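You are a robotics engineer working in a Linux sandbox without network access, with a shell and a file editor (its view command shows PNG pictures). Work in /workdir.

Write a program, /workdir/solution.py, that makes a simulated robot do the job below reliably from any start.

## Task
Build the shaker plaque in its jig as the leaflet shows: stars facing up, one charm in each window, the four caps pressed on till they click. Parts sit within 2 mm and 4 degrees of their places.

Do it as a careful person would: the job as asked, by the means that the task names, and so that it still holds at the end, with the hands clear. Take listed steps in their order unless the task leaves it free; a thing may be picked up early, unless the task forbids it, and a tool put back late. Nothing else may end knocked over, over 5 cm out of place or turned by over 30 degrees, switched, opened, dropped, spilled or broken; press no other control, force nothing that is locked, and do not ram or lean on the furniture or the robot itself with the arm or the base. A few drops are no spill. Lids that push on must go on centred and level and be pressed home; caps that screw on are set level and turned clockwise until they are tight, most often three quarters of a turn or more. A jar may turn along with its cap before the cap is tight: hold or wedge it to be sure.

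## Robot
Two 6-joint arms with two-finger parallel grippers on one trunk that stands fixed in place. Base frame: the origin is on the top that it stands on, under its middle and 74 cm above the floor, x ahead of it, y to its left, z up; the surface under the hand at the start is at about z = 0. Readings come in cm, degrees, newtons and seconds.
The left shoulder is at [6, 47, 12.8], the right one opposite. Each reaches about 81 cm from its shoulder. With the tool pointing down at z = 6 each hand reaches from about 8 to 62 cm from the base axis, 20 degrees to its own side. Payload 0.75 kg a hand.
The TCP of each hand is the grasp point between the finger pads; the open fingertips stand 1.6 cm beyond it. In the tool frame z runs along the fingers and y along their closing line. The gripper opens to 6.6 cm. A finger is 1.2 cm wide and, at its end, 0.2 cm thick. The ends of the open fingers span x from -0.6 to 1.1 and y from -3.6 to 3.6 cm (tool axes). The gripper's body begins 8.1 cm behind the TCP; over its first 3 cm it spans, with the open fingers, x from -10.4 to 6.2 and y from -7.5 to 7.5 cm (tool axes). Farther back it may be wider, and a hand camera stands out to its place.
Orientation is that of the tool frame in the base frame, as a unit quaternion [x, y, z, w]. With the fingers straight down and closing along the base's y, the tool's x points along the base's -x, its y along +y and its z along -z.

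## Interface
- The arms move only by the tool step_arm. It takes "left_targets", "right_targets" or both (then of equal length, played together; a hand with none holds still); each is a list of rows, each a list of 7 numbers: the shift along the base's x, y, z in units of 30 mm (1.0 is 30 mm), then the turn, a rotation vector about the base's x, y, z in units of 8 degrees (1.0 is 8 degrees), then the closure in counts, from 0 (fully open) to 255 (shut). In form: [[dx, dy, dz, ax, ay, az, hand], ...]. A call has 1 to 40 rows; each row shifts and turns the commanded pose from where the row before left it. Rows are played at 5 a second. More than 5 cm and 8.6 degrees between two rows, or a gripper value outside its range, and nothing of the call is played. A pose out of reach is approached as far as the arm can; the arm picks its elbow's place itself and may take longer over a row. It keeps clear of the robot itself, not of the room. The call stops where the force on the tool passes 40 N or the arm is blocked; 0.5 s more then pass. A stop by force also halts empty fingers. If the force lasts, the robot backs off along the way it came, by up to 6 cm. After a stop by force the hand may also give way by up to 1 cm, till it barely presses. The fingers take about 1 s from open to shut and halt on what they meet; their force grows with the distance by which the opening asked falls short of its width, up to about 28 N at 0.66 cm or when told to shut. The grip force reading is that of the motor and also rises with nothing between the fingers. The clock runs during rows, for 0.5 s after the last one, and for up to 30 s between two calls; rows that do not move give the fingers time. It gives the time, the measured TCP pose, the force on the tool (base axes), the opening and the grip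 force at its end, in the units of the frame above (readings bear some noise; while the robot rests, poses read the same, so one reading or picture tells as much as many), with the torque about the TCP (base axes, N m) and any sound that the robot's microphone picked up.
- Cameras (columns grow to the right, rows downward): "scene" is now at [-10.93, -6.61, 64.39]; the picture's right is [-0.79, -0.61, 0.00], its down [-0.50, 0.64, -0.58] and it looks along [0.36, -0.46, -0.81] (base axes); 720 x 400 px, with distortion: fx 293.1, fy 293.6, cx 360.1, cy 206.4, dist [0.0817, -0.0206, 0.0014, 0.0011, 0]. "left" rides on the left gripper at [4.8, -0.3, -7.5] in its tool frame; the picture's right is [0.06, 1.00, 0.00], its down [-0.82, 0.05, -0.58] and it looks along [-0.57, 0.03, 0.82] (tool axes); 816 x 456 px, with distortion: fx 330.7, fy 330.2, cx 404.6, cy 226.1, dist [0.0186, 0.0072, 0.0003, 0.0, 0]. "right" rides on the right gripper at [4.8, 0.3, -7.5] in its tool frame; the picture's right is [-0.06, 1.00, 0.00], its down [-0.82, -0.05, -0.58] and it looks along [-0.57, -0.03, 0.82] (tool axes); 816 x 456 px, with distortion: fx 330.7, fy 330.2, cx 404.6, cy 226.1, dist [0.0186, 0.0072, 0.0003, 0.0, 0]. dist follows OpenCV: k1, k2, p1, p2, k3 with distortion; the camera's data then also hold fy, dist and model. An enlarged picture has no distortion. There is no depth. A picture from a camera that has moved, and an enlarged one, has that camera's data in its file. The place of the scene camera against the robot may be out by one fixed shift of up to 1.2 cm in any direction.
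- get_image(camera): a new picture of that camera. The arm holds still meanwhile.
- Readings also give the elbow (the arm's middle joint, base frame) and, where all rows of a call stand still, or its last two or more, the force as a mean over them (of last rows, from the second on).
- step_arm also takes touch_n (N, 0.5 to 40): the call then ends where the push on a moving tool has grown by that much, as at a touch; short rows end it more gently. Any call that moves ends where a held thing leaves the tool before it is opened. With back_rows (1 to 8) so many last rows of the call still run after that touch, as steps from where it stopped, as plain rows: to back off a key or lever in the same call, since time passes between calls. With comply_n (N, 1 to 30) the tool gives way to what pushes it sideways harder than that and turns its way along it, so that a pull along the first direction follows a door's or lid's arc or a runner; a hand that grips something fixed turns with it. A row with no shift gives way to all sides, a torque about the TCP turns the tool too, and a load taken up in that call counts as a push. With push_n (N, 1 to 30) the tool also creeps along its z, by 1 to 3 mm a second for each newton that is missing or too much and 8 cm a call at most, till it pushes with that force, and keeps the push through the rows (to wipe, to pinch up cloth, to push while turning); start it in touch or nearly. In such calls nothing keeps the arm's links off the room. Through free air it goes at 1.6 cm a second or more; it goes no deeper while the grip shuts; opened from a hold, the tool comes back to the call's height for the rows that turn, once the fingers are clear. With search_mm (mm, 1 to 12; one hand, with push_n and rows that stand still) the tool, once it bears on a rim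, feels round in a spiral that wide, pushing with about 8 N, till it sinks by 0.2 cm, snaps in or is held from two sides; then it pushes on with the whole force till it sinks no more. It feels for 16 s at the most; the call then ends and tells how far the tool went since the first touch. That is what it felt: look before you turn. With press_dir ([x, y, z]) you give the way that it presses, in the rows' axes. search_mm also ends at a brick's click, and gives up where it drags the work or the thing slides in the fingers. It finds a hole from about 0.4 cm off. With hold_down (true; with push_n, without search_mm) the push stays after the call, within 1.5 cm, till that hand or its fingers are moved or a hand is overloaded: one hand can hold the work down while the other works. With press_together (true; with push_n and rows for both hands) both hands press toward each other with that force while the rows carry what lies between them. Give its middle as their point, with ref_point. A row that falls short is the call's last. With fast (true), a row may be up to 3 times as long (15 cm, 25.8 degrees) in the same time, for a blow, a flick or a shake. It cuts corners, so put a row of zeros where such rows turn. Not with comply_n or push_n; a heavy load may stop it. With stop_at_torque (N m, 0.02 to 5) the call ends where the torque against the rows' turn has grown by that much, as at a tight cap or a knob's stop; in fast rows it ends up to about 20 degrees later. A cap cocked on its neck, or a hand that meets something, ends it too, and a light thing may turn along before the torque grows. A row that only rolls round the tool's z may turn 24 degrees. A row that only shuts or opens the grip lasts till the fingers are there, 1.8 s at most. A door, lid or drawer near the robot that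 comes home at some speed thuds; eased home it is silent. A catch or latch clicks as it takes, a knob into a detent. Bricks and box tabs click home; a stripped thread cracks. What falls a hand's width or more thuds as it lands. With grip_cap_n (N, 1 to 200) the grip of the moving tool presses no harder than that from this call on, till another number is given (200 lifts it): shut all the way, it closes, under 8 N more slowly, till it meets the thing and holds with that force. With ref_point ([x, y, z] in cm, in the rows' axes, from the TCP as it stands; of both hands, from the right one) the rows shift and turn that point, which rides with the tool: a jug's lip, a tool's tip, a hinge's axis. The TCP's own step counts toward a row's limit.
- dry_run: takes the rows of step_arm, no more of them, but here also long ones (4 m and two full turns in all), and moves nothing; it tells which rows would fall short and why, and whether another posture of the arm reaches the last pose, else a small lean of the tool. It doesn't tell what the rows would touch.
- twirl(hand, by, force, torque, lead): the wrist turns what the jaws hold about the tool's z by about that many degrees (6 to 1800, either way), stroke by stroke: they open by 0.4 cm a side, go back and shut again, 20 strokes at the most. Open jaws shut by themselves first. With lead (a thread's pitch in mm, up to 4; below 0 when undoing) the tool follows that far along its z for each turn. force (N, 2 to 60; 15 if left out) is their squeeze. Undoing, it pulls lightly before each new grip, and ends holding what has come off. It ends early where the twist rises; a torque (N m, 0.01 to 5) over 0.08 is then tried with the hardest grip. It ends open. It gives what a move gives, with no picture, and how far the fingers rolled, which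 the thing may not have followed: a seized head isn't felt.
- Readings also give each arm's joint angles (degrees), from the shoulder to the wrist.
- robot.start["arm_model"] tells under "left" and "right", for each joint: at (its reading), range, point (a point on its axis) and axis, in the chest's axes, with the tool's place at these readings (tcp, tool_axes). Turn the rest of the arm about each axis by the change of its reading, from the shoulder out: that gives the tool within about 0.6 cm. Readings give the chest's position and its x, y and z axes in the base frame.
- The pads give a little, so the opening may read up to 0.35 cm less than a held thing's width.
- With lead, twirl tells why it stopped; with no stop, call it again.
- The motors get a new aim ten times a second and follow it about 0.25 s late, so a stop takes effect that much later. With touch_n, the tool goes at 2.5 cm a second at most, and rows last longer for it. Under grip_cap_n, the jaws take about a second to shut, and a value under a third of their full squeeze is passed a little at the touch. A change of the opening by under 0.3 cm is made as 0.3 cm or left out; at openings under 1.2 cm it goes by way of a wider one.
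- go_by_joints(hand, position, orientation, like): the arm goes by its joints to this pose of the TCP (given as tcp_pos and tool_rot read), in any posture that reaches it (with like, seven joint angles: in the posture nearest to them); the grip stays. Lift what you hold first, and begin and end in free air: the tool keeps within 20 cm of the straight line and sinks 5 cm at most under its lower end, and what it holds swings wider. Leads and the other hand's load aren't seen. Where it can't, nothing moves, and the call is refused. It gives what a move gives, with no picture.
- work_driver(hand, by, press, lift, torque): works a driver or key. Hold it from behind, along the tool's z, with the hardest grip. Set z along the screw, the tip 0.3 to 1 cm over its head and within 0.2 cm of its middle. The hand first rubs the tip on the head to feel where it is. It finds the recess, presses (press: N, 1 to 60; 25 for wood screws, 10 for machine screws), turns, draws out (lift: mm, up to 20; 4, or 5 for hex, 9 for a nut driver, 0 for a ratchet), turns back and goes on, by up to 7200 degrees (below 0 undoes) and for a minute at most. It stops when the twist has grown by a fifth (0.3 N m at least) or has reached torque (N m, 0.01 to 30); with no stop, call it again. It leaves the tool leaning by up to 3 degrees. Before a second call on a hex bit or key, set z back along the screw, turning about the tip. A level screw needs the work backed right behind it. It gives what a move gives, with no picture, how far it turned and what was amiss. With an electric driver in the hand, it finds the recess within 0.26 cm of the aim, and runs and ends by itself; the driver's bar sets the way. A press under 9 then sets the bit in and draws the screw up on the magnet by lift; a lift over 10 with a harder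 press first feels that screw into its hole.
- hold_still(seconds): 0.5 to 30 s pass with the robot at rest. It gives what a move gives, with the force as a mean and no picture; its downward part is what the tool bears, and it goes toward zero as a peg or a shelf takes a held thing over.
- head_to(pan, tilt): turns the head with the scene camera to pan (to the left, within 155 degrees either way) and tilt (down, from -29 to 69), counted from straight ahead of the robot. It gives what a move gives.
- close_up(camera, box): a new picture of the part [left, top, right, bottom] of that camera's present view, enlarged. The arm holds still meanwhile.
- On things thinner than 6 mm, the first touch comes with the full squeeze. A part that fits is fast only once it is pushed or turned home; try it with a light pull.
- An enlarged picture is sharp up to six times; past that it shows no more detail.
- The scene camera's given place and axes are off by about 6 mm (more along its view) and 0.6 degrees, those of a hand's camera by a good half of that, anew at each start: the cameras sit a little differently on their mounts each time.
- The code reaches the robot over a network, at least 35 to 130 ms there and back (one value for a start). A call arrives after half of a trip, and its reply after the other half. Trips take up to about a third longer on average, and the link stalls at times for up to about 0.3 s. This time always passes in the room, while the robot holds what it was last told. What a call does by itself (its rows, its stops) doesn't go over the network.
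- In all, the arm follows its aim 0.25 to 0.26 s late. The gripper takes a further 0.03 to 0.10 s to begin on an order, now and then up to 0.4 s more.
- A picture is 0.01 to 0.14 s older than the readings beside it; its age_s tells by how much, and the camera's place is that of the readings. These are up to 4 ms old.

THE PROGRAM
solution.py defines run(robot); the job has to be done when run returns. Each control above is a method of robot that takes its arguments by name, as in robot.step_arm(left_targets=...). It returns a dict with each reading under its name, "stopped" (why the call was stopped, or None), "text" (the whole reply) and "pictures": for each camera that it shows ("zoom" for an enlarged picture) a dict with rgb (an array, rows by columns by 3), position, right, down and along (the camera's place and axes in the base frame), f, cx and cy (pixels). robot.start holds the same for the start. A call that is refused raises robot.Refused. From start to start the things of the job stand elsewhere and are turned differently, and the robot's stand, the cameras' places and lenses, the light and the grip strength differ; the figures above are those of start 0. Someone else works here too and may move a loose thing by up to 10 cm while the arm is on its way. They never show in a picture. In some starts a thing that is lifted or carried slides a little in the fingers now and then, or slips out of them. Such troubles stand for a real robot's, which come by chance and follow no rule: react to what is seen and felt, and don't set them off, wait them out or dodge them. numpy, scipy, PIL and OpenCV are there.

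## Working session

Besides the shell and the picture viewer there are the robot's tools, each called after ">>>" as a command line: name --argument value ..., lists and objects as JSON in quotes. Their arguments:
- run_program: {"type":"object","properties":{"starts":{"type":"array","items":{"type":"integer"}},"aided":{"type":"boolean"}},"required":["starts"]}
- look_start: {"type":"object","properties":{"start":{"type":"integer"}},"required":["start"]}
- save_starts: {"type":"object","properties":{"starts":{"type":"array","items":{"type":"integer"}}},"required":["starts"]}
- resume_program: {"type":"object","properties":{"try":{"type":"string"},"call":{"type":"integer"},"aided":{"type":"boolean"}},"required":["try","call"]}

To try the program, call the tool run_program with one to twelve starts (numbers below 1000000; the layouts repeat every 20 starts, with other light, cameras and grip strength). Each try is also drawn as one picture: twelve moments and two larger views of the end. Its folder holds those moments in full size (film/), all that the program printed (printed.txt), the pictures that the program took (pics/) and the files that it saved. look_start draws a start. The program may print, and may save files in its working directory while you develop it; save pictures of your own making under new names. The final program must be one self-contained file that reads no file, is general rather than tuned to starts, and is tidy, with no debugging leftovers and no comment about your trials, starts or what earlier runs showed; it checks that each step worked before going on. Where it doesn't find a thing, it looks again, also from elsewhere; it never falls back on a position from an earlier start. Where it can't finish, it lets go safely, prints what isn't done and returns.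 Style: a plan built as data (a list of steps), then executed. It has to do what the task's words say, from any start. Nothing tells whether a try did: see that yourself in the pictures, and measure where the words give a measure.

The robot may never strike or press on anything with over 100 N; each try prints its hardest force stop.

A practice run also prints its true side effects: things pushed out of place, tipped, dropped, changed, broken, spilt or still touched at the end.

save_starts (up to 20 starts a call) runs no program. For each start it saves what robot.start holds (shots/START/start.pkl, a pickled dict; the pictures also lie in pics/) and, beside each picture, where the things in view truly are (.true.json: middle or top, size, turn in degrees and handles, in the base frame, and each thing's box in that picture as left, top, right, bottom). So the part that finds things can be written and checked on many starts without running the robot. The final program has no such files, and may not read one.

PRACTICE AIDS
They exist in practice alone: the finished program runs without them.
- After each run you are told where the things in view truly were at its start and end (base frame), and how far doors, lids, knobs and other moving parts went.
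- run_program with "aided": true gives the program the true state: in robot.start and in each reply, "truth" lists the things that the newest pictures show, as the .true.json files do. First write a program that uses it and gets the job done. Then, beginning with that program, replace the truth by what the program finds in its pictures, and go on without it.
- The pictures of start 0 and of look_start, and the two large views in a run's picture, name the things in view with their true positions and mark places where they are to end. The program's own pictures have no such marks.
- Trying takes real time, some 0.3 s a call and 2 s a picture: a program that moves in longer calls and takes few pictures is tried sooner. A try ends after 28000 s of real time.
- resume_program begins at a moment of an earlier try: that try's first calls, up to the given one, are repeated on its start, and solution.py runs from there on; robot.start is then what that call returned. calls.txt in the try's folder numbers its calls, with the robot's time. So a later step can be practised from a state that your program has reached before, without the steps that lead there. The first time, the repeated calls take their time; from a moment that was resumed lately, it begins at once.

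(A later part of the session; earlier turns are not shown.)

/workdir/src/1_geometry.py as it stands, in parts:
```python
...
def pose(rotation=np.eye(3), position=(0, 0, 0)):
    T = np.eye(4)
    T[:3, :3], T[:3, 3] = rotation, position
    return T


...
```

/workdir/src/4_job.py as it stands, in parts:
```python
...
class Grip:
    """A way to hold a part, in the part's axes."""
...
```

View /workdir/work/a.png

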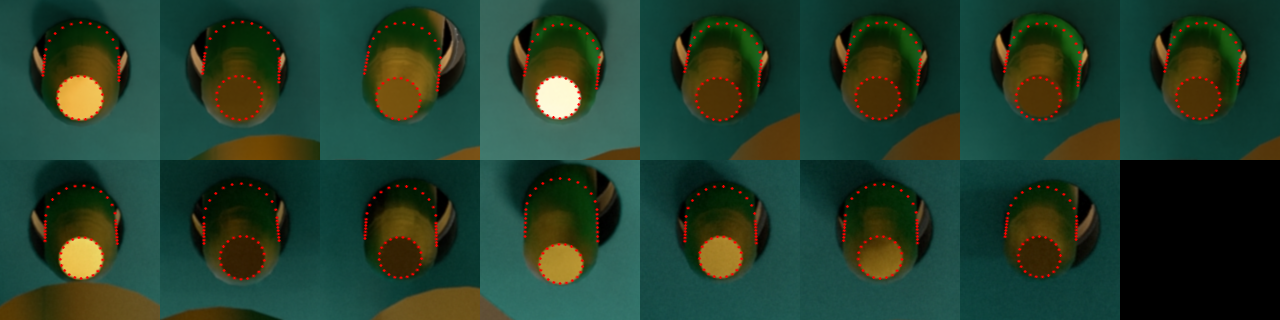

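>>> run_program --starts '[117,101,104,108,111,106]' --aided true

```text
start 117: the program ran to its end; ended at 1073 s after 624 calls; force stops 0; side effects: none; picture: runs/016_start117/film.png
truly, at the start (base frame, cm): starry backing board middle [43.9, -23.2, 1.6], turned -90.0 degrees; thick spacer frame middle [25.9, -43.7, 1.9], turned -90.0 degrees; clear pane middle [34.9, -43.9, 1.6], turned -86.0 degrees; teal front frame middle [44.6, -43.3, 1.6], turned -87.0 degrees; yellow star charm middle [21.5, -25.6, 0.5], turned -143.0 degrees; red heart charm middle [19.2, -12.2, 0.5], turned -84.0 degrees; pink disc charm middle [40.3, -2.0, 0.5], turned 117.0 degrees; brass press cap middle [30.2, -7.3, 0.7], turned -172.0 degrees; brass press cap middle [54.9, 1.8, 0.7], turned -34.0 degrees; brass press cap middle [38.1, -24.0, 0.7], turned 49.0 degrees; brass press cap middle [20.7, -17.9, 0.7], turned -173.0 degrees; orange dotty washi roll middle [34.9, 44.3, 0.8], turned 127.0 degrees; keeper bar middle [43.9, 49.8, 0.5], turned -90.0 degrees; teal dotty washi roll middle [34.9, 52.3, 0.8], turned -122.0 degrees; plaque back middle [32.9, -23.2, 2.8], turned -90.0 degrees; green dotty washi roll middle [26.9, 44.3, 0.8], turned -159.0 degrees
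truly, at the end (base frame, cm): starry backing board middle [32.9, -23.3, 2.2], turned -90.0 degrees; thick spacer frame middle [32.8, -23.3, 2.8], turned -90.0 degrees; clear pane middle [32.8, -23.3, 3.5], turned -90.0 degrees; teal front frame middle [32.8, -23.2, 3.8], turned -90.0 degrees; yellow star charm middle [32.8, -19.4, 2.8], turned -163.0 degrees; red heart charm middle [32.7, -23.3, 2.8], turned -90.0 degrees; pink disc charm middle [32.7, -27.4, 2.8], turned 117.0 degrees; brass press cap middle [34.4, -16.4, 4.7], turned -173.0 degrees; brass press cap middle [34.5, -30.2, 4.7], turned -34.0 degrees; brass press cap middle [31.3, -30.2, 4.7], turned 48.0 degrees; brass press cap middle [31.2, -16.4, 4.7], turned -172.0 degrees; orange dotty washi roll middle [34.9, 44.3, 0.8], turned 127.0 degrees; keeper bar middle [43.9, 49.8, 0.5], turned -90.0 degrees; teal dotty washi roll middle [34.9, 52.3, 0.8], turned -122.0 degrees; green dotty washi roll middle [26.9, 44.3, 0.8], turned -159.0 degrees; iron stand base middle [33.9, 29.8, 5.1], turned -90.0 degrees
Setback: the arm stopped: stopped in row 7 (right hand): the held thing left the tool; the commanded pose is now the measured one
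Setback: the arm stopped: stopped in row 5 (right hand): the held thing left the tool; the commanded pose is now the measured one
Setback: the cap did not go over the post
The plaque is built.

start 101: the program ran to its end; ended at 832 s after 499 calls; force stops 0; side effects: none; picture: runs/016_start101/film.png
truly, at the start (base frame, cm): starry backing board middle [38.0, -23.6, 1.6], turned -89.0 degrees; thick spacer frame middle [20.9, -43.8, 1.9], turned -90.0 degrees; clear pane middle [29.5, -43.6, 1.6], turned -97.0 degrees; teal front frame middle [38.2, -43.3, 1.6], turned -88.0 degrees; yellow star charm middle [45.4, -2.7, 0.5], turned 159.0 degrees; red heart charm middle [18.8, -3.2, 0.5], turned -54.0 degrees; pink disc charm middle [43.7, -8.6, 0.5], turned -138.0 degrees; brass press cap middle [35.6, -7.2, 0.7], turned -50.0 degrees; brass press cap middle [30.7, -2.9, 0.7], turned -56.0 degrees; brass press cap middle [39.5, -13.2, 0.7], turned 105.0 degrees; brass press cap middle [4.2, -19.8, 0.7], turned 99.0 degrees; keeper bar middle [38.9, 49.7, 0.5], turned -90.0 degrees; orange dotty washi roll middle [29.9, 44.3, 0.8], turned 127.0 degrees; teal dotty washi roll middle [29.9, 52.2, 0.8], turned -122.0 degrees; plaque back middle [27.9, -23.2, 2.8], turned -90.0 degrees; washi stand leaflet middle [58.3, 29.8, 13.3], turned -90.0 degrees
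truly, at the end (base frame, cm): starry backing board middle [27.9, -23.4, 2.2], turned -90.0 degrees; thick spacer frame middle [27.8, -23.4, 2.8], turned -90.0 degrees; clear pane middle [27.9, -23.2, 3.5], turned -90.0 degrees; teal front frame middle [27.9, -23.3, 3.8], turned -90.0 degrees; yellow star charm middle [27.8, -19.4, 2.8], turned 125.0 degrees; red heart charm middle [27.9, -23.4, 2.8], turned -90.0 degrees; pink disc charm middle [27.8, -27.5, 2.8], turned -138.0 degrees; brass press cap middle [29.5, -16.4, 4.7], turned -50.0 degrees; brass press cap middle [26.3, -30.2, 4.7], turned -55.0 degrees; brass press cap middle [26.3, -16.4, 4.7], turned 106.0 degrees; brass press cap middle [29.5, -30.2, 4.7], turned 101.0 degrees; keeper bar middle [38.9, 49.7, 0.5], turned -90.0 degrees; orange dotty washi roll middle [29.9, 44.3, 0.8], turned 127.0 degrees; teal dotty washi roll middle [29.9, 52.2, 0.8], turned -122.0 degrees; washi stand leaflet middle [58.3, 29.8, 13.3], turned -90.0 degrees; green dotty washi roll middle [21.9, 44.3, 0.8], turned -159.0 degrees
Setback: the fingers did not take hold of the heart charm
The plaque is built.

start 104: the program ran to its end; ended at 499 s after 308 calls; force stops 2, the hardest at 42 N; side effects: none; picture: runs/016_start104/film.png
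truly, at the start (base frame, cm): starry backing board middle [38.9, -23.2, 1.6], turned -90.0 degrees; thick spacer frame middle [20.9, -43.8, 1.9], turned -90.0 degrees; clear pane middle [29.0, -43.2, 1.6], turned -90.0 degrees; teal front frame middle [38.9, -43.8, 1.6], turned -90.0 degrees; yellow star charm middle [19.0, -19.3, 0.5], turned 57.0 degrees; red heart charm middle [30.0, -9.3, 0.5], turned -120.0 degrees; pink disc charm middle [41.4, -2.8, 0.5], turned 47.0 degrees; brass press cap middle [32.5, -1.8, 0.7], turned 172.0 degrees; brass press cap middle [37.4, -9.3, 0.7], turned 152.0 degrees; brass press cap middle [21.0, -13.7, 0.7], turned -74.0 degrees; brass press cap middle [14.7, -34.9, 0.7], turned -104.0 degrees; keeper bar middle [38.9, 49.7, 0.5], turned -90.0 degrees; orange dotty washi roll middle [29.9, 44.3, 0.8], turned 127.0 degrees; teal dotty washi roll middle [29.9, 52.2, 0.8], turned -122.0 degrees; shaker plaque leaflet middle [58.6, -31.3, 13.3], turned -90.0 degrees; green dotty washi roll middle [21.9, 44.3, 0.8], turned -159.0 degrees
truly, at the end (base frame, cm): starry backing board middle [27.9, -23.1, 2.2], turned -90.0 degrees; thick spacer frame middle [27.9, -23.1, 2.8], turned -90.0 degrees; clear pane middle [29.0, -43.2, 1.6], turned -90.0 degrees; teal front frame middle [38.9, -43.8, 1.6], turned -90.0 degrees; yellow star charm middle [27.9, -19.0, 2.8], turned 54.0 degrees; red heart charm middle [28.0, -23.0, 2.8], turned -90.0 degrees; pink disc charm middle [27.9, -27.1, 2.8], turned 50.0 degrees; brass press cap middle [32.5, -1.8, 0.7], turned 172.0 degrees; brass press cap middle [37.4, -9.3, 0.7], turned 152.0 degrees; brass press cap middle [21.0, -13.7, 0.7], turned -74.0 degrees; brass press cap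 middle [14.7, -34.9, 0.7], turned -104.0 degrees; keeper bar middle [38.9, 49.7, 0.5], turned -90.0 degrees; orange dotty washi roll middle [29.9, 44.3, 0.8], turned 127.0 degrees; teal dotty washi roll middle [29.9, 52.2, 0.8], turned -122.0 degrees; green dotty washi roll middle [21.9, 44.3, 0.8], turned -159.0 degrees; washi stand leaflet middle [58.3, 29.8, 13.3], turned -90.0 degrees
Setback: the fingers did not take hold of the disc charm
Setback: the disc charm is not in its window
Setback: the disc charm is no longer where it was
Setback: the arm stopped: stopped in row 13 (right hand): the force on the tool passed its limit at 42 N (the readings are from after the stop); the commanded pose is now the measured one
Setback: the arm stopped: stopped in row 13 (right hand): the force on the tool passed its limit at 42 N (the readings are from after the stop); the commanded pose is now the measured one
Not done: put in the disc charm; lay the clear pane; lay the front frame; fit cap 1; press cap 1 home; fit cap 2; press cap 2 home; fit cap 3; press cap 3 home; fit cap 4; press cap 4 home.

start 108: the program ran to its end; ended at 509 s after 298 calls; force stops 1, the hardest at 42 N; side effects: none; picture: runs/016_start108/film.png
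truly, at the start (base frame, cm): starry backing board middle [43.9, -23.2, 1.6], turned -90.0 degrees; thick spacer frame middle [25.9, -43.8, 1.9], turned -90.0 degrees; clear pane middle [34.2, -44.2, 1.6], turned -89.0 degrees; teal front frame middle [44.2, -44.0, 1.6], turned -92.0 degrees; yellow star charm middle [31.5, -4.9, 0.5], turned 49.0 degrees; red heart charm middle [21.9, -2.4, 0.5], turned -126.0 degrees; pink disc charm middle [16.3, -14.7, 0.5], turned 22.0 degrees; brass press cap middle [46.9, 0.4, 0.7], turned -99.0 degrees; brass press cap middle [40.8, -6.8, 0.7], turned 7.0 degrees; brass press cap middle [23.1, -28.2, 0.7], turned -41.0 degrees; brass press cap middle [32.8, 0.6, 0.7], turned -67.0 degrees; red dotty washi roll middle [26.9, 7.2, 0.8], turned 90.0 degrees; yellow dotty washi roll middle [34.9, 7.2, 0.8], turned 164.0 degrees; pink dotty washi roll middle [26.9, 15.3, 0.8], turned -11.0 degrees; blue dotty washi roll middle [34.9, 15.2, 0.8], turned -85.0 degrees; thumb nut middle [43.9, 10.8, 0.7], turned 90.0 degrees
truly, at the end (base frame, cm): starry backing board middle [32.9, -23.2, 2.2], turned -90.0 degrees; thick spacer frame middle [32.9, -23.2, 2.8], turned -90.0 degrees; clear pane middle [34.2, -44.2, 1.6], turned -89.0 degrees; teal front frame middle [44.2, -44.0, 1.6], turned -92.0 degrees; yellow star charm middle [32.9, -19.3, 2.8], turned 54.0 degrees; red heart charm middle [33.0, -23.4, 2.8], turned -90.0 degrees; pink disc charm middle [32.7, -27.4, 2.8], turned 0.0 degrees; brass press cap middle [46.9, 0.4, 0.7], turned -99.0 degrees; brass press cap middle [40.8, -6.8, 0.7], turned 7.0 degrees; brass press cap middle [23.1, -28.2, 0.7], turned -41.0 degrees; brass press cap middle [32.8, 0.6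, 0.7], turned -67.0 degrees; green dotty washi roll middle [26.9, 44.3, 0.8], turned -159.0 degrees; orange dotty washi roll middle [34.9, 44.3, 0.8], turned 127.0 degrees; teal dotty washi roll middle [34.9, 52.2, 0.8], turned -122.0 degrees; iron stand base middle [33.9, 29.7, 5.1], turned -90.0 degrees; keeper bar middle [43.9, 49.7, 0.5], turned -90.0 degrees
Setback: the disc charm does not hold steady in the fingers
Setback: the arm stopped: stopped in row 10 (right hand): the held thing left the tool; the commanded pose is now the measured one
Setback: the arm stopped: stopped in row 13 (right hand): the force on the tool passed its limit at 42 N (the readings are from after the stop); the commanded pose is now the measured one
Setback: the fingers did not take hold of the disc charm
Setback: the fingers did not take hold of the disc charm
Not done: put in the disc charm; lay the clear pane; lay the front frame; fit cap 1; press cap 1 home; fit cap 2; press cap 2 home; fit cap 3; press cap 3 home; fit cap 4; press cap 4 home.

start 111: the program ran to its end; ended at 325 s after 205 calls; force stops 0; side effects: none; picture: runs/016_start111/film.png
truly, at the start (base frame, cm): starry backing board middle [38.7, -23.6, 1.6], turned -98.0 degrees; thick spacer frame middle [20.9, -43.7, 1.9], turned -90.0 degrees; clear pane middle [29.5, -43.3, 1.6], turned -85.0 degrees; teal front frame middle [39.6, -44.6, 1.6], turned -89.0 degrees; yellow star charm middle [28.6, 1.2, 0.5], turned 176.0 degrees; red heart charm middle [18.2, -5.7, 0.5], turned -74.0 degrees; pink disc charm middle [7.3, -31.4, 0.5], turned 94.0 degrees; brass press cap middle [45.3, -21.9, 0.7], turned -153.0 degrees; brass press cap middle [14.1, -4.4, 0.7], turned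 -72.0 degrees; brass press cap middle [43.5, -9.3, 0.7], turned 120.0 degrees; brass press cap middle [20.1, -16.8, 0.7], turned -57.0 degrees; keeper bar middle [38.9, 49.8, 0.5], turned -90.0 degrees; plaque back middle [27.9, -23.2, 2.8], turned -90.0 degrees; orange dotty washi roll middle [29.9, 44.3, 0.8], turned 127.0 degrees; teal dotty washi roll middle [29.9, 52.3, 0.8], turned -122.0 degrees; washi stand leaflet middle [58.3, 29.8, 13.3], turned -90.0 degrees
truly, at the end (base frame, cm): starry backing board middle [27.8, -23.1, 2.2], turned -90.0 degrees; thick spacer frame middle [27.8, -23.1, 2.8], turned -90.0 degrees; clear pane middle [29.5, -43.3, 1.6], turned -85.0 degrees; teal front frame middle [39.6, -44.6, 1.6], turned -89.0 degrees; yellow star charm middle [28.0, -19.3, 2.8], turned -162.0 degrees; red heart charm middle [27.8, -23.1, 2.8], turned -90.0 degrees; pink disc charm middle [7.3, -31.4, 0.5], turned 94.0 degrees; brass press cap middle [45.3, -21.9, 0.7], turned -153.0 degrees; brass press cap middle [14.1, -4.4, 0.7], turned -72.0 degrees; brass press cap middle [43.5, -9.3, 0.7], turned 120.0 degrees; brass press cap middle [20.1, -16.8, 0.7], turned -57.0 degrees; plaque back middle [27.8, -23.2, 2.8], turned -90.0 degrees; keeper bar middle [38.9, 49.8, 0.5], turned -90.0 degrees; orange dotty washi roll middle [29.9, 44.3, 0.8], turned 127.0 degrees; teal dotty washi roll middle [29.9, 52.3, 0.8], turned -122.0 degrees; washi stand leaflet middle [58.3, 29.8, 13.3], turned -90.0 degrees
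Setback: the arm stopped: stopped in row 16 (right hand): the arm was blocked (upper arm on something outside); the commanded pose is now the measured one
Setback: the arm stopped: stopped in row 4 (right hand): the arm was blocked (upper arm on something outside); the commanded pose is now the measured one
Setback: the arm stopped: stopped in row 4 (right hand): the arm was blocked (upper arm on something outside); the commanded pose is now the measured one
Setback: the arm stopped: stopped in row 5 (right hand): the arm was blocked (upper arm on something outside); the commanded pose is now the measured one
Setback: the arm stopped: stopped in row 6 (right hand): the arm was blocked (upper arm on something outside); the commanded pose is now the measured one
Not done: put in the disc charm; lay the clear pane; lay the front frame; fit cap 1; press cap 1 home; fit cap 2; press cap 2 home; fit cap 3; press cap 3 home; fit cap 4; press cap 4 home.
Setback: the arm stopped: stopped in row 6 (right hand): the arm was blocked (upper arm on something outside); the commanded pose is now the measured one
Setback: the arm stopped: stopped in row 4 (right hand): the arm was blocked (upper arm on something outside); the commanded pose is now the measured one
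Setback: the arm stopped: stopped in row 4 (right hand): the arm was blocked (upper arm on something outside); the commanded pose is now the measured one
Setback: the arm stopped: stopped in row 6 (right hand): the arm was blocked (upper arm on something outside); the commanded pose is now the measured one
Setback: the arm stopped: stopped in row 4 (right hand): the arm was blocked; the commanded pose is now the measured one

start 106: the program ran to its end; ended at 177 s after 93 calls; force stops 0; side effects: none; picture: runs/016_start106/film.png
truly, at the start (base frame, cm): starry backing board middle [38.0, -24.0, 1.6], turned -92.0 degrees; thick spacer frame middle [20.9, -43.7, 1.9], turned -90.0 degrees; clear pane middle [29.9, -44.0, 1.6], turned -86.0 degrees; teal front frame middle [39.4, -43.6, 1.6], turned -96.0 degrees; yellow star charm middle [30.7, -6.2, 0.5], turned 8.0 degrees; red heart charm middle [9.8, -5.6, 0.5], turned -93.0 degrees; pink disc charm middle [6.9, -19.9, 0.5], turned -177.0 degrees; brass press cap middle [36.9, -11.7, 0.7], turned 146.0 degrees; brass press cap middle [24.2, -2.4, 0.7], turned 5.0 degrees; brass press cap middle [16.1, 10.5, 0.7], turned -34.0 degrees; brass press cap middle [15.3, -23.8, 0.7], turned -18.0 degrees; keeper bar middle [38.9, 49.8, 0.5], turned -90.0 degrees; orange dotty washi roll middle [29.9, 44.3, 0.8], turned 127.0 degrees; teal dotty washi roll middle [29.9, 52.3, 0.8], turned -122.0 degrees; green dotty washi roll middle [21.9, 44.3, 0.8], turned -159.0 degrees; washi stand leaflet middle [58.3, 29.8, 13.3], turned -90.0 degrees
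truly, at the end (base frame, cm): starry backing board middle [38.0, -24.0, 1.6], turned -92.0 degrees; thick spacer frame middle [20.9, -43.7, 1.9], turned -90.0 degrees; clear pane middle [29.9, -44.0, 1.6], turned -86.0 degrees; teal front frame middle [39.4, -43.6, 1.6], turned -96.0 degrees; yellow star charm middle [30.7, -6.2, 0.5], turned 8.0 degrees; red heart charm middle [9.8, -5.6, 0.5], turned -93.0 degrees; pink disc charm middle [6.9, -19.9, 0.5], turned -177.0 degrees; brass press cap middle [36.9, -11.7, 0.7], turned 146.0 degrees; brass press cap middle [24.2, -2.4, 0.7], turned 5.0 degrees; brass press cap middle [16.1, 10.5, 0.7], turned -34.0 degrees; brass press cap middle [15.3, -23.8, 0.7], turned -18.0 degrees; keeper bar middle [38.9, 49.8, 0.5], turned -90.0 degrees; orange dotty washi roll middle [29.9, 44.3, 0.8], turned 127.0 degrees; teal dotty washi roll middle [29.9, 52.3, 0.8], turned -122.0 degrees; green dotty washi roll middle [21.9, 44.3, 0.8], turned -159.0 degrees; washi stand leaflet middle [58.3, 29.8, 13.3], turned -90.0 degrees
Setback: the hand camera does not make out the jig and the fingers
Setback: the hand camera does not make out the jig and the fingers
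Setback: the hand camera does not make out the jig and the fingers
Setback: the hand camera does not make out the jig and the fingers
Setback: the hand camera does not make out the jig and the fingers
Not done: calibrate the arm; lay the starry board; lay the spacer frame; put in the star charm; put in the heart charm; put in the disc charm; lay the clear pane; lay the front frame; fit cap 1; press cap 1 home; fit cap 2; press cap 2 home; fit cap 3; press cap 3 home; fit cap 4; press cap 4 home.
```

```bash
cd /workdir; cat > work/n.sh <<'EOF'
#!/bin/bash
# n.sh RUN FROMCALL TOCALL : notes without the settle tries
awk -v a=$2 -v b=$3 '$1>=a && $1<=b' /workdir/runs/$1/notes.txt | grep -v "^[0-9]* [0-9]*s    try" | sed "s/np.float64//g; s/array//g; s/Grip(width=[0-9.]*, depth=[0-9.()]*, /(/; s/centre=.*cost=[0-9.]*//; s/; the commanded pose.*//; s/  */ /g" | cut -c1-${4:-150}
EOF
chmod +x work/n.sh; echo 106; work/n.sh 016_start106 0 40; echo 104; work/n.sh 016_start104 150 400
```

```text
106
0 0s ===== 0 clear_view t 0
1 2s ===== 1 survey t 2.10
7 3s spot starry board [(0.81, [39.0, -24.8], 87)]
7 3s spot spacer frame [(0.45, [21.2, -45.0], 90)]
7 3s spot clear pane [(0.33, [30.8, -47.0], 93)]
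7 3s spot teal front frame [(0.69, [40.5, -44.5], 84)]
7 3s spot star charm [(0.84, [31.5, -6.4], 8)]
7 3s spot heart charm [(0.82, [9.9, -5.8], -96)]
7 3s spot disc charm [(0.87, [6.9, -20.4], 0)]
7 3s spot cap [(0.85, [37.8, -12.0], 0), (0.83, [15.6, -24.4], 0), (0.77, [24.8, -2.5], 0), (0.67, [16.4, 10.6], 0)]
7 3s ===== 2 calibrate t 3.20
9 12s calib [0.99 0.98] [ 0.09 -0.62 0.58 -1.02 -1.27 0.47] [ 0. 0.01 -0.01] 0.39
11 14s calib [0.98 0.95] [-0.12 -0.11 -0.01 0.18 0.06 -0.09] [-0. 0. -0.01] 0.45
13 18s calib [0.94 0.94] [ 0.28 0.38 0.02 0.26 -0.21 -0.02] [ 0.01 0.02 -0.02] 0.45
15 22s calib [0.98 0.97] [ 0.11 0.07 -0.02 0.11 -0.19 0.05] [-0.01 -0.02 -0.02] 0.45
17 26s calib [0.96 0.88] [ 0.04 0.02 -0.02 -0.41 -0.32 -0.1 ] [ 0.01 -0.02 0.05] 0.45
19 28s calib [0.98 0.96] [-0.13 0.01 -0.02 -0.41 -0.13 -0.02] [-0. -0.02 0. ] 0.45
21 33s calib [0.85 0.74] [ 0.08 -0.24 -0.04 0.42 -0.62 0.17] [-0.03 -0.02 -0.09] 0.45
21 33s errors [ 0.43 -0.22 -0.38 -0.15 0.54 -0.09 -0.6 -0.32 -0.35 0.55 0.73 -0.06 0.21 0.3 0.71 -0.55 0.48 0.08]
21 33s SETBACK the hand camera does not make out the jig and the fingers
24 37s ===== 2 calibrate t 37.10
26 44s calib [0.98 0.99] [ 0.02 -0.03 -0.01 -0.06 0.14 -0.09] [ 0. -0.01 -0.06] 0.45
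28 47s calib [0.97 0.97] [-0.01 -0.01 -0.01 0.06 0.07 0. ] [-0. 0.01 -0.04] 0.45
30 50s calib [0.97 0.95] [ 0.01 0.02 -0.03 -0.01 0.14 -0.05] [ 0.01 0.02 -0.01] 0.45
32 55s calib [0.95 0.97] [0. 0. 0. 0.09 0.1 0. ] [-0.01 -0.02 -0.01] 0.45
34 58s calib [0.97 0.89] [-0.02 0.05 -0. -0.29 -0.18 -0.05] [ 0.01 -0.02 0. ] 0.45
36 60s calib [0.94 0.96] [-0.01 0.04 0.01 -0.26 -0.08 -0.11] [ 0.01 -0.02 0.03] 0.45
38 65s calib [0.81 0.77] [ 0.04 -0.23 -0.04 0.41 -0.42 0.19] [-0.03 -0.02 -0.08] 0.45
38 65s errors [ 0.44 -0.24 -0.32 -0.37 0.71 -0.09 -0.6 -0.59 -0.42 0.61 0.82 -0.08 0.23 0.26 0.78 -0.57 0.43 0.04]
38 65s SETBACK the hand camera does not make out the jig and the fingers
104
152 243s in hand heart charm [0.87] [-0.01 -0.01 0.01 0.2 -0.25 0.01] 0.02 1.94
154 243s seated [0.99] [ 0.17 -0.04 -0.06 0.01 0.04 -0.28]
160 257s in hand heart charm [0.92] [ 0. 0.01 0.01 -0.24 0.11 -0.14] 0.02 1.94
162 261s at window [ 0.03 0.01 0.36 -0.42 0.03 -0.05] [-0.7 -0.2 0.3]
167 267s measure heart charm 0.78 [0.86] [ 0.08 0.04 0.06 0.08 0.04 -2.2 ] [ 28.65 -23.09 2.33] -90.20 0.09
167 267s placed [-0.08 -0.01 0.06 0.02 0.11 -0.2 ] (([ 27.9, -23.3, 2.8]), {'tilt': 0})
167 267s ===== 7 drop_in disc charm t 266.70
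168 267s grip (yaw=45, lean=0, ) 5.62
171 271s measure disc charm 0.96 [1.] [-0.05 -0.02 0.05 -0.03 -0.02 0.06] [41.99 -2.36 0.05] 0.06 0.03
172 271s grip (yaw=45, lean=0, ) 6.12
175 273s measure disc charm 0.94 [1.] [-0.09 -0.04 0.04 0.04 -0.12 0.12] [42. -2.36 0.09] 0.12 0.13
179 285s at grip [ 0.04 -0.13 -0.17 -0.54 -0. 0.05]
180 287s shut 0.00 25.30 [ 0. -0.06 -0.31 -0.33 0.08 0.05]
180 287s SETBACK the fingers did not take hold of the disc charm
184 294s ===== 7 drop_in disc charm t 294.30
185 294s grip (yaw=45, lean=0, ) 6.12
187 296s measure disc charm 0.00 [0.] [ 0. 0. -0. -0. 0. 0.] [41.99 -2.36 0.05] 0.00 0.00
194 303s spot disc charm [(0.78, [47.6, 3.6], 0), (0.42, [21.9, 14.8], 0), (0.28, [21.0, 16.1], 0)]
195 303s grip (yaw=45, lean=20, ) 85.57
198 311s measure disc charm 0.94 [1.] [-0.05 -0.03 0.03 0.03 -0.01 -0.07] [47.05 3.64 0.03] -0.07 0.03
199 311s grip (yaw=45, lean=20, ) 85.96
202 313s measure disc charm 0.94 [1.] [-0.11 -0.05 0.06 -0.02 -0.03 -0.04] [47.05 3.62 0.09] -0.04 0.04
209 333s at grip [-0.04 -0.12 0.06 -0.09 0.29 -0.13]
210 335s shut 2.16 32.90 [ 0.05 0.02 0.11 0.16 0.03 -0.25]
215 343s in hand disc charm [1.] [ 0.11 0.13 0.01 -0.04 0.04 -0. ] 0.17 2.16
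217 343s seated [0.91] [ 0.11 -0.08 -0.03 -0.1 0.05 -0.45]
221 350s in hand disc charm [0.97] [ 0. -0.01 -0. -0. 0.09 0. ] 0.01 2.16
222 353s at window [-0. 0.01 0.49 0.39 0.24 0.25] [-0.8 -0.3 0.5]
227 358s measure disc charm 0.47 [0.6] [-0.06 -0.06 -0.04 0.05 -0.01 -0.11] [ 28.66 -27.1 2.26] -0.11 0.05
227 358s placed None (([ 27.8, -27.4, 2.8]), {'tilt': 0})
227 358s SETBACK the disc charm is not in its window
231 364s ===== 7 drop_in disc charm t 364.30
232 364s grip (yaw=75, lean=20, ) 80.58
234 370s measure disc charm 0.20 [0.35] [ 0.1 0.08 0.32 0.61 -4.7 -0.08] [21.2 13.25 2.62] -0.10 4.74
241 379s spot disc charm [(0.78, [30.5, -28.4], 0), (0.42, [21.9, 14.8], 0), (0.28, [21.0, 16.1], 0)]
242 379s grip (yaw=30, lean=0, ) 7.25
245 384s measure disc charm 0.63 [0.74] [-0.08 -0. 0.53 7.01 -4.66 0.14] [ 28.71 -26.96 2.03] -0.15 8.42
246 384s grip (yaw=45, lean=-10, ) 104.87
249 387s measure disc charm 0.55 [0.58] [-0.02 -0.04 0.22 8.58 -6.6 -0.21] [ 28.85 -26.9 1.72] -0.71 10.83
249 387s SETBACK the disc charm is no longer where it was
253 393s ===== 7 drop_in disc charm t 392.70
254 393s grip (yaw=75, lean=20, ) 80.58
256 399s measure disc charm 0.21 [0.32] [-0.12 -0.08 0. -0.02 0. 0.02] [21.75 14.67 0. ] 0.02 0.02
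263 407s spot disc charm [(0.78, [30.5, -28.2], 0), (0.42, [21.9, 14.8], 0), (0.28, [21.0, 16.1], 0)]
264 407s grip (yaw=30, lean=0, ) 7.43
267 412s measure disc charm 0.64 [0.79] [-0.08 -0.02 0.53 7.17 -3.44 0.02] [ 28.71 -26.92 2.03] -0.19 7.95
268 412s grip (yaw=45, lean=-10, ) 118.10
271 415s measure disc charm 0.55 [0.62] [-0.02 -0.15 0.32 5.14 -5.9 0.18] [ 28.78 -26.97 1.82] -0.09 7.83
281 447s STOPPED stopped in row 13 (right hand): the force on the tool passed its limit at 42 N (the readings are from after the stop)
281 447s SETBACK the arm stopped: stopped in row 13 (right hand): the force on the tool passed its limit at 42 N (the readings are from after the stop
285 453s ===== 7 drop_in disc charm t 453.00
286 453s grip (yaw=45, lean=-10, ) 18.10
289 455s measure disc charm 0.87 [0.92] [ 0.03 0.14 -0.01 0. -0.04 -0.01] [ 28.74 -26.79 2.04] -0.44 7.97
290 455s grip (yaw=45, lean=-10, ) 167.80
293 457s measure disc charm 0.60 [0.6] [-0.02 -0.04 0.3 6.61 -6.94 -0.05] [ 28.89 -26.73 1.8 ] -0.45 9.58
303 489s STOPPED stopped in row 13 (right hand): the force on the tool passed its limit at 42 N (the readings are from after the stop)
303 489s SETBACK the arm stopped: stopped in row 13 (right hand): the force on the tool passed its limit at 42 N (the readings are from after the stop
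```

```bash
cd /workdir && echo 108; work/n.sh 016_start108 165 400; echo 111;  work/n.sh 016_start111 150 175 200
```

```text
108
170 291s in hand heart charm [0.91] [-0. 0.01 -0.01 -0.41 0.14 -0.27] 0.02 1.94
171 295s at window [ 0.01 -0.01 0.58 -0.44 0.17 -0.06] [-0.4 -0.9 0.8]
176 301s measure heart charm 0.85 [0.87] [ 0.06 -0.02 0.04 0.09 0.05 -1.58] [ 32.76 -24.35 2.29] -89.58 0.11
176 301s placed [-0.02 0.01 0.04 0.05 0.12 0.14] (([ 33. , -23.3, 2.8]), {'tilt': 0})
176 301s ===== 7 drop_in disc charm t 300.70
177 301s grip (yaw=75, lean=0, ) 2.57
180 305s measure disc charm 0.94 [1.] [-0.01 -0.02 -0.15 -0.01 -0.01 -0.12] [ 16.09 -15.61 -0.15] -0.12 0.01
181 305s grip (yaw=75, lean=0, ) 2.84
184 307s measure disc charm 0.94 [1.] [-0.03 -0.03 0.01 0.04 -0.04 0.05] [ 16.09 -15.6 -0.14] 0.05 0.06
188 318s at grip [ 0.01 -0.13 0.04 -0.17 -0.1 -0.08]
189 320s shut 2.17 27.20 [-0.06 -0.11 -0.02 -0.21 0.3 0.07]
194 326s in hand disc charm [0.63] [ 0.05 0. -0.24 4.59 -1.47 -0.05] 0.08 2.17
196 326s seated [0.95] [ 0.11 -0.04 -0.02 0. 0. 0.41]
201 338s in hand disc charm [0.76] [ 0.16 0.48 -0.4 23.34 -5.89 -0.68] 0.62 2.17
201 338s SETBACK the disc charm does not hold steady in the fingers
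211 362s ===== 7 drop_in disc charm t 361.70
212 362s grip (yaw=60, lean=0, ) 7.17
215 365s measure disc charm 0.95 [1.] [-0.02 -0. -0.11 -0.03 0.02 -0.12] [ 16.58 -24.65 -0.11] -0.12 0.03
216 365s grip (yaw=60, lean=0, ) 7.12
219 367s measure disc charm 0.94 [1.] [-0.05 -0.04 -0.02 0.01 -0.05 0.05] [ 16.56 -24.65 -0.13] 0.05 0.05
225 382s at grip [-0.05 -0.01 0. 0.14 -0.06 0.04]
226 385s shut 2.17 26.40 [-0.04 -0. 0. 0.14 -0.06 0.04]
231 391s in hand disc charm [0.81] [ 0.02 0.03 -0. 0.26 -0.05 -0. ] 0.04 2.17
233 391s seated [0.86] [ 0.1 -0.03 -0.03 -0.02 -0.04 0.35]
237 404s STOPPED stopped in row 10 (right hand): the held thing left the tool
237 404s SETBACK the arm stopped: stopped in row 10 (right hand): the held thing left the tool
241 411s ===== 7 drop_in disc charm t 410.70
242 411s grip (yaw=30, lean=0, ) 4.66
245 413s measure disc charm 0.83 [0.74] [ -0.25 -0.03 1.11 2.96 -10.61 -0.16] [ 33.06 -28.53 1.81] -0.44 11.02
246 413s grip (yaw=30, lean=-10, ) 132.58
249 415s measure disc charm 0.51 [0.76] [-0.16 -0. 0.36 2.19 -7.63 0.03] [ 33.06 -28.56 1.86] -0.12 7.94
258 445s STOPPED stopped in row 13 (right hand): the force on the tool passed its limit at 42 N (the readings are from after the stop)
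258 445s SETBACK the arm stopped: stopped in row 13 (right hand): the force on the tool passed its limit at 42 N (the readings are from after the stop
262 452s ===== 7 drop_in disc charm t 451.90
263 452s grip (yaw=30, lean=-10, ) 15.91
266 454s measure disc charm 0.90 [0.72] [-0.11 -0. 0.22 0.02 -0.04 0.05] [ 32.8 -28.5 2.04] 0.05 0.04
267 454s grip (yaw=30, lean=0, ) 105.15
270 456s measure disc charm 0.53 [0.74] [-0.12 0.02 0.19 0. -0.01 0.02] [ 32.72 -28.51 2.22] 0.02 0.01
275 470s at grip [ 0.07 0.08 0.45 0.49 -0.38 0.04]
276 473s shut 0.00 21.80 [ 0.74 -0.93 0.43 -0.3 -0.6 -0.79]
276 473s SETBACK the fingers did not take hold of the disc charm
280 480s ===== 7 drop_in disc charm t 480.50
281 480s grip (yaw=30, lean=0, ) 5.15
284 482s measure disc charm 0.91 [0.78] [-0.04 0.03 0.07 -0.02 -0.01 -0.03] [ 32.54 -28.37 2.1 ] -0.03 0.02
285 482s grip (yaw=30, lean=0, ) 97.27
288 484s measure disc charm 0.53 [0.75] [-0.1 -0.03 0.11 -0. 0.02 -0.01] [ 32.55 -28.42 2.21] -0.01 0.02
292 495s at grip [ 0.14 0.05 0.46 0.4 -0.88 0.05]
293 498s shut 0.00 20.80 [ 0.36 -0.17 0.36 0.12 -0.72 -0.06]
293 498s SETBACK the fingers did not take hold of the disc charm
111
151 242s seated [0.99] [-0.04 0.05 -0.06 -0. -0.07 0.24]
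157 257s in hand heart charm [0.91] [ 0. 0. -0. -0.1 -0.06 -0.2 ] 0.01 1.94
158 260s at window [-0.03 0.01 0.53 -0.01 0.01 -0.27] [-0.3 -1. 0.9]
163 266s measure heart charm 0.81 [0.9] [ 0.05 0.03 0.04 0.06 0.01 -2.19] [ 26.4 -24.37 2.31] -90.19 0.06
163 266s placed [-0.16 0.01 0.04 0.15 0.18 -0.45] (([ 27.8, -23.1, 2.8]), {'tilt': 0})
163 266s ===== 7 drop_in disc charm t 266.00
164 266s grip (yaw=90, lean=0, ) 0.96
165 270s STOPPED stopped in row 16 (right hand): the arm was blocked (upper arm on something outside)
165 270s SETBACK the arm stopped: stopped in row 16 (right hand): the arm was blocked (upper arm on something outside)
169 276s ===== 7 drop_in disc charm t 275.50
170 277s STOPPED stopped in row 4 (right hand): the arm was blocked (upper arm on something outside)
170 277s SETBACK the arm stopped: stopped in row 4 (right hand): the arm was blocked (upper arm on something outside)
173 281s ===== 7 drop_in disc charm t 280.80
174 282s STOPPED stopped in row 4 (right hand): the arm was blocked (upper arm on something outside)
174 282s SETBACK the arm stopped: stopped in row 4 (right hand): the arm was blocked (upper arm on something outside)
```

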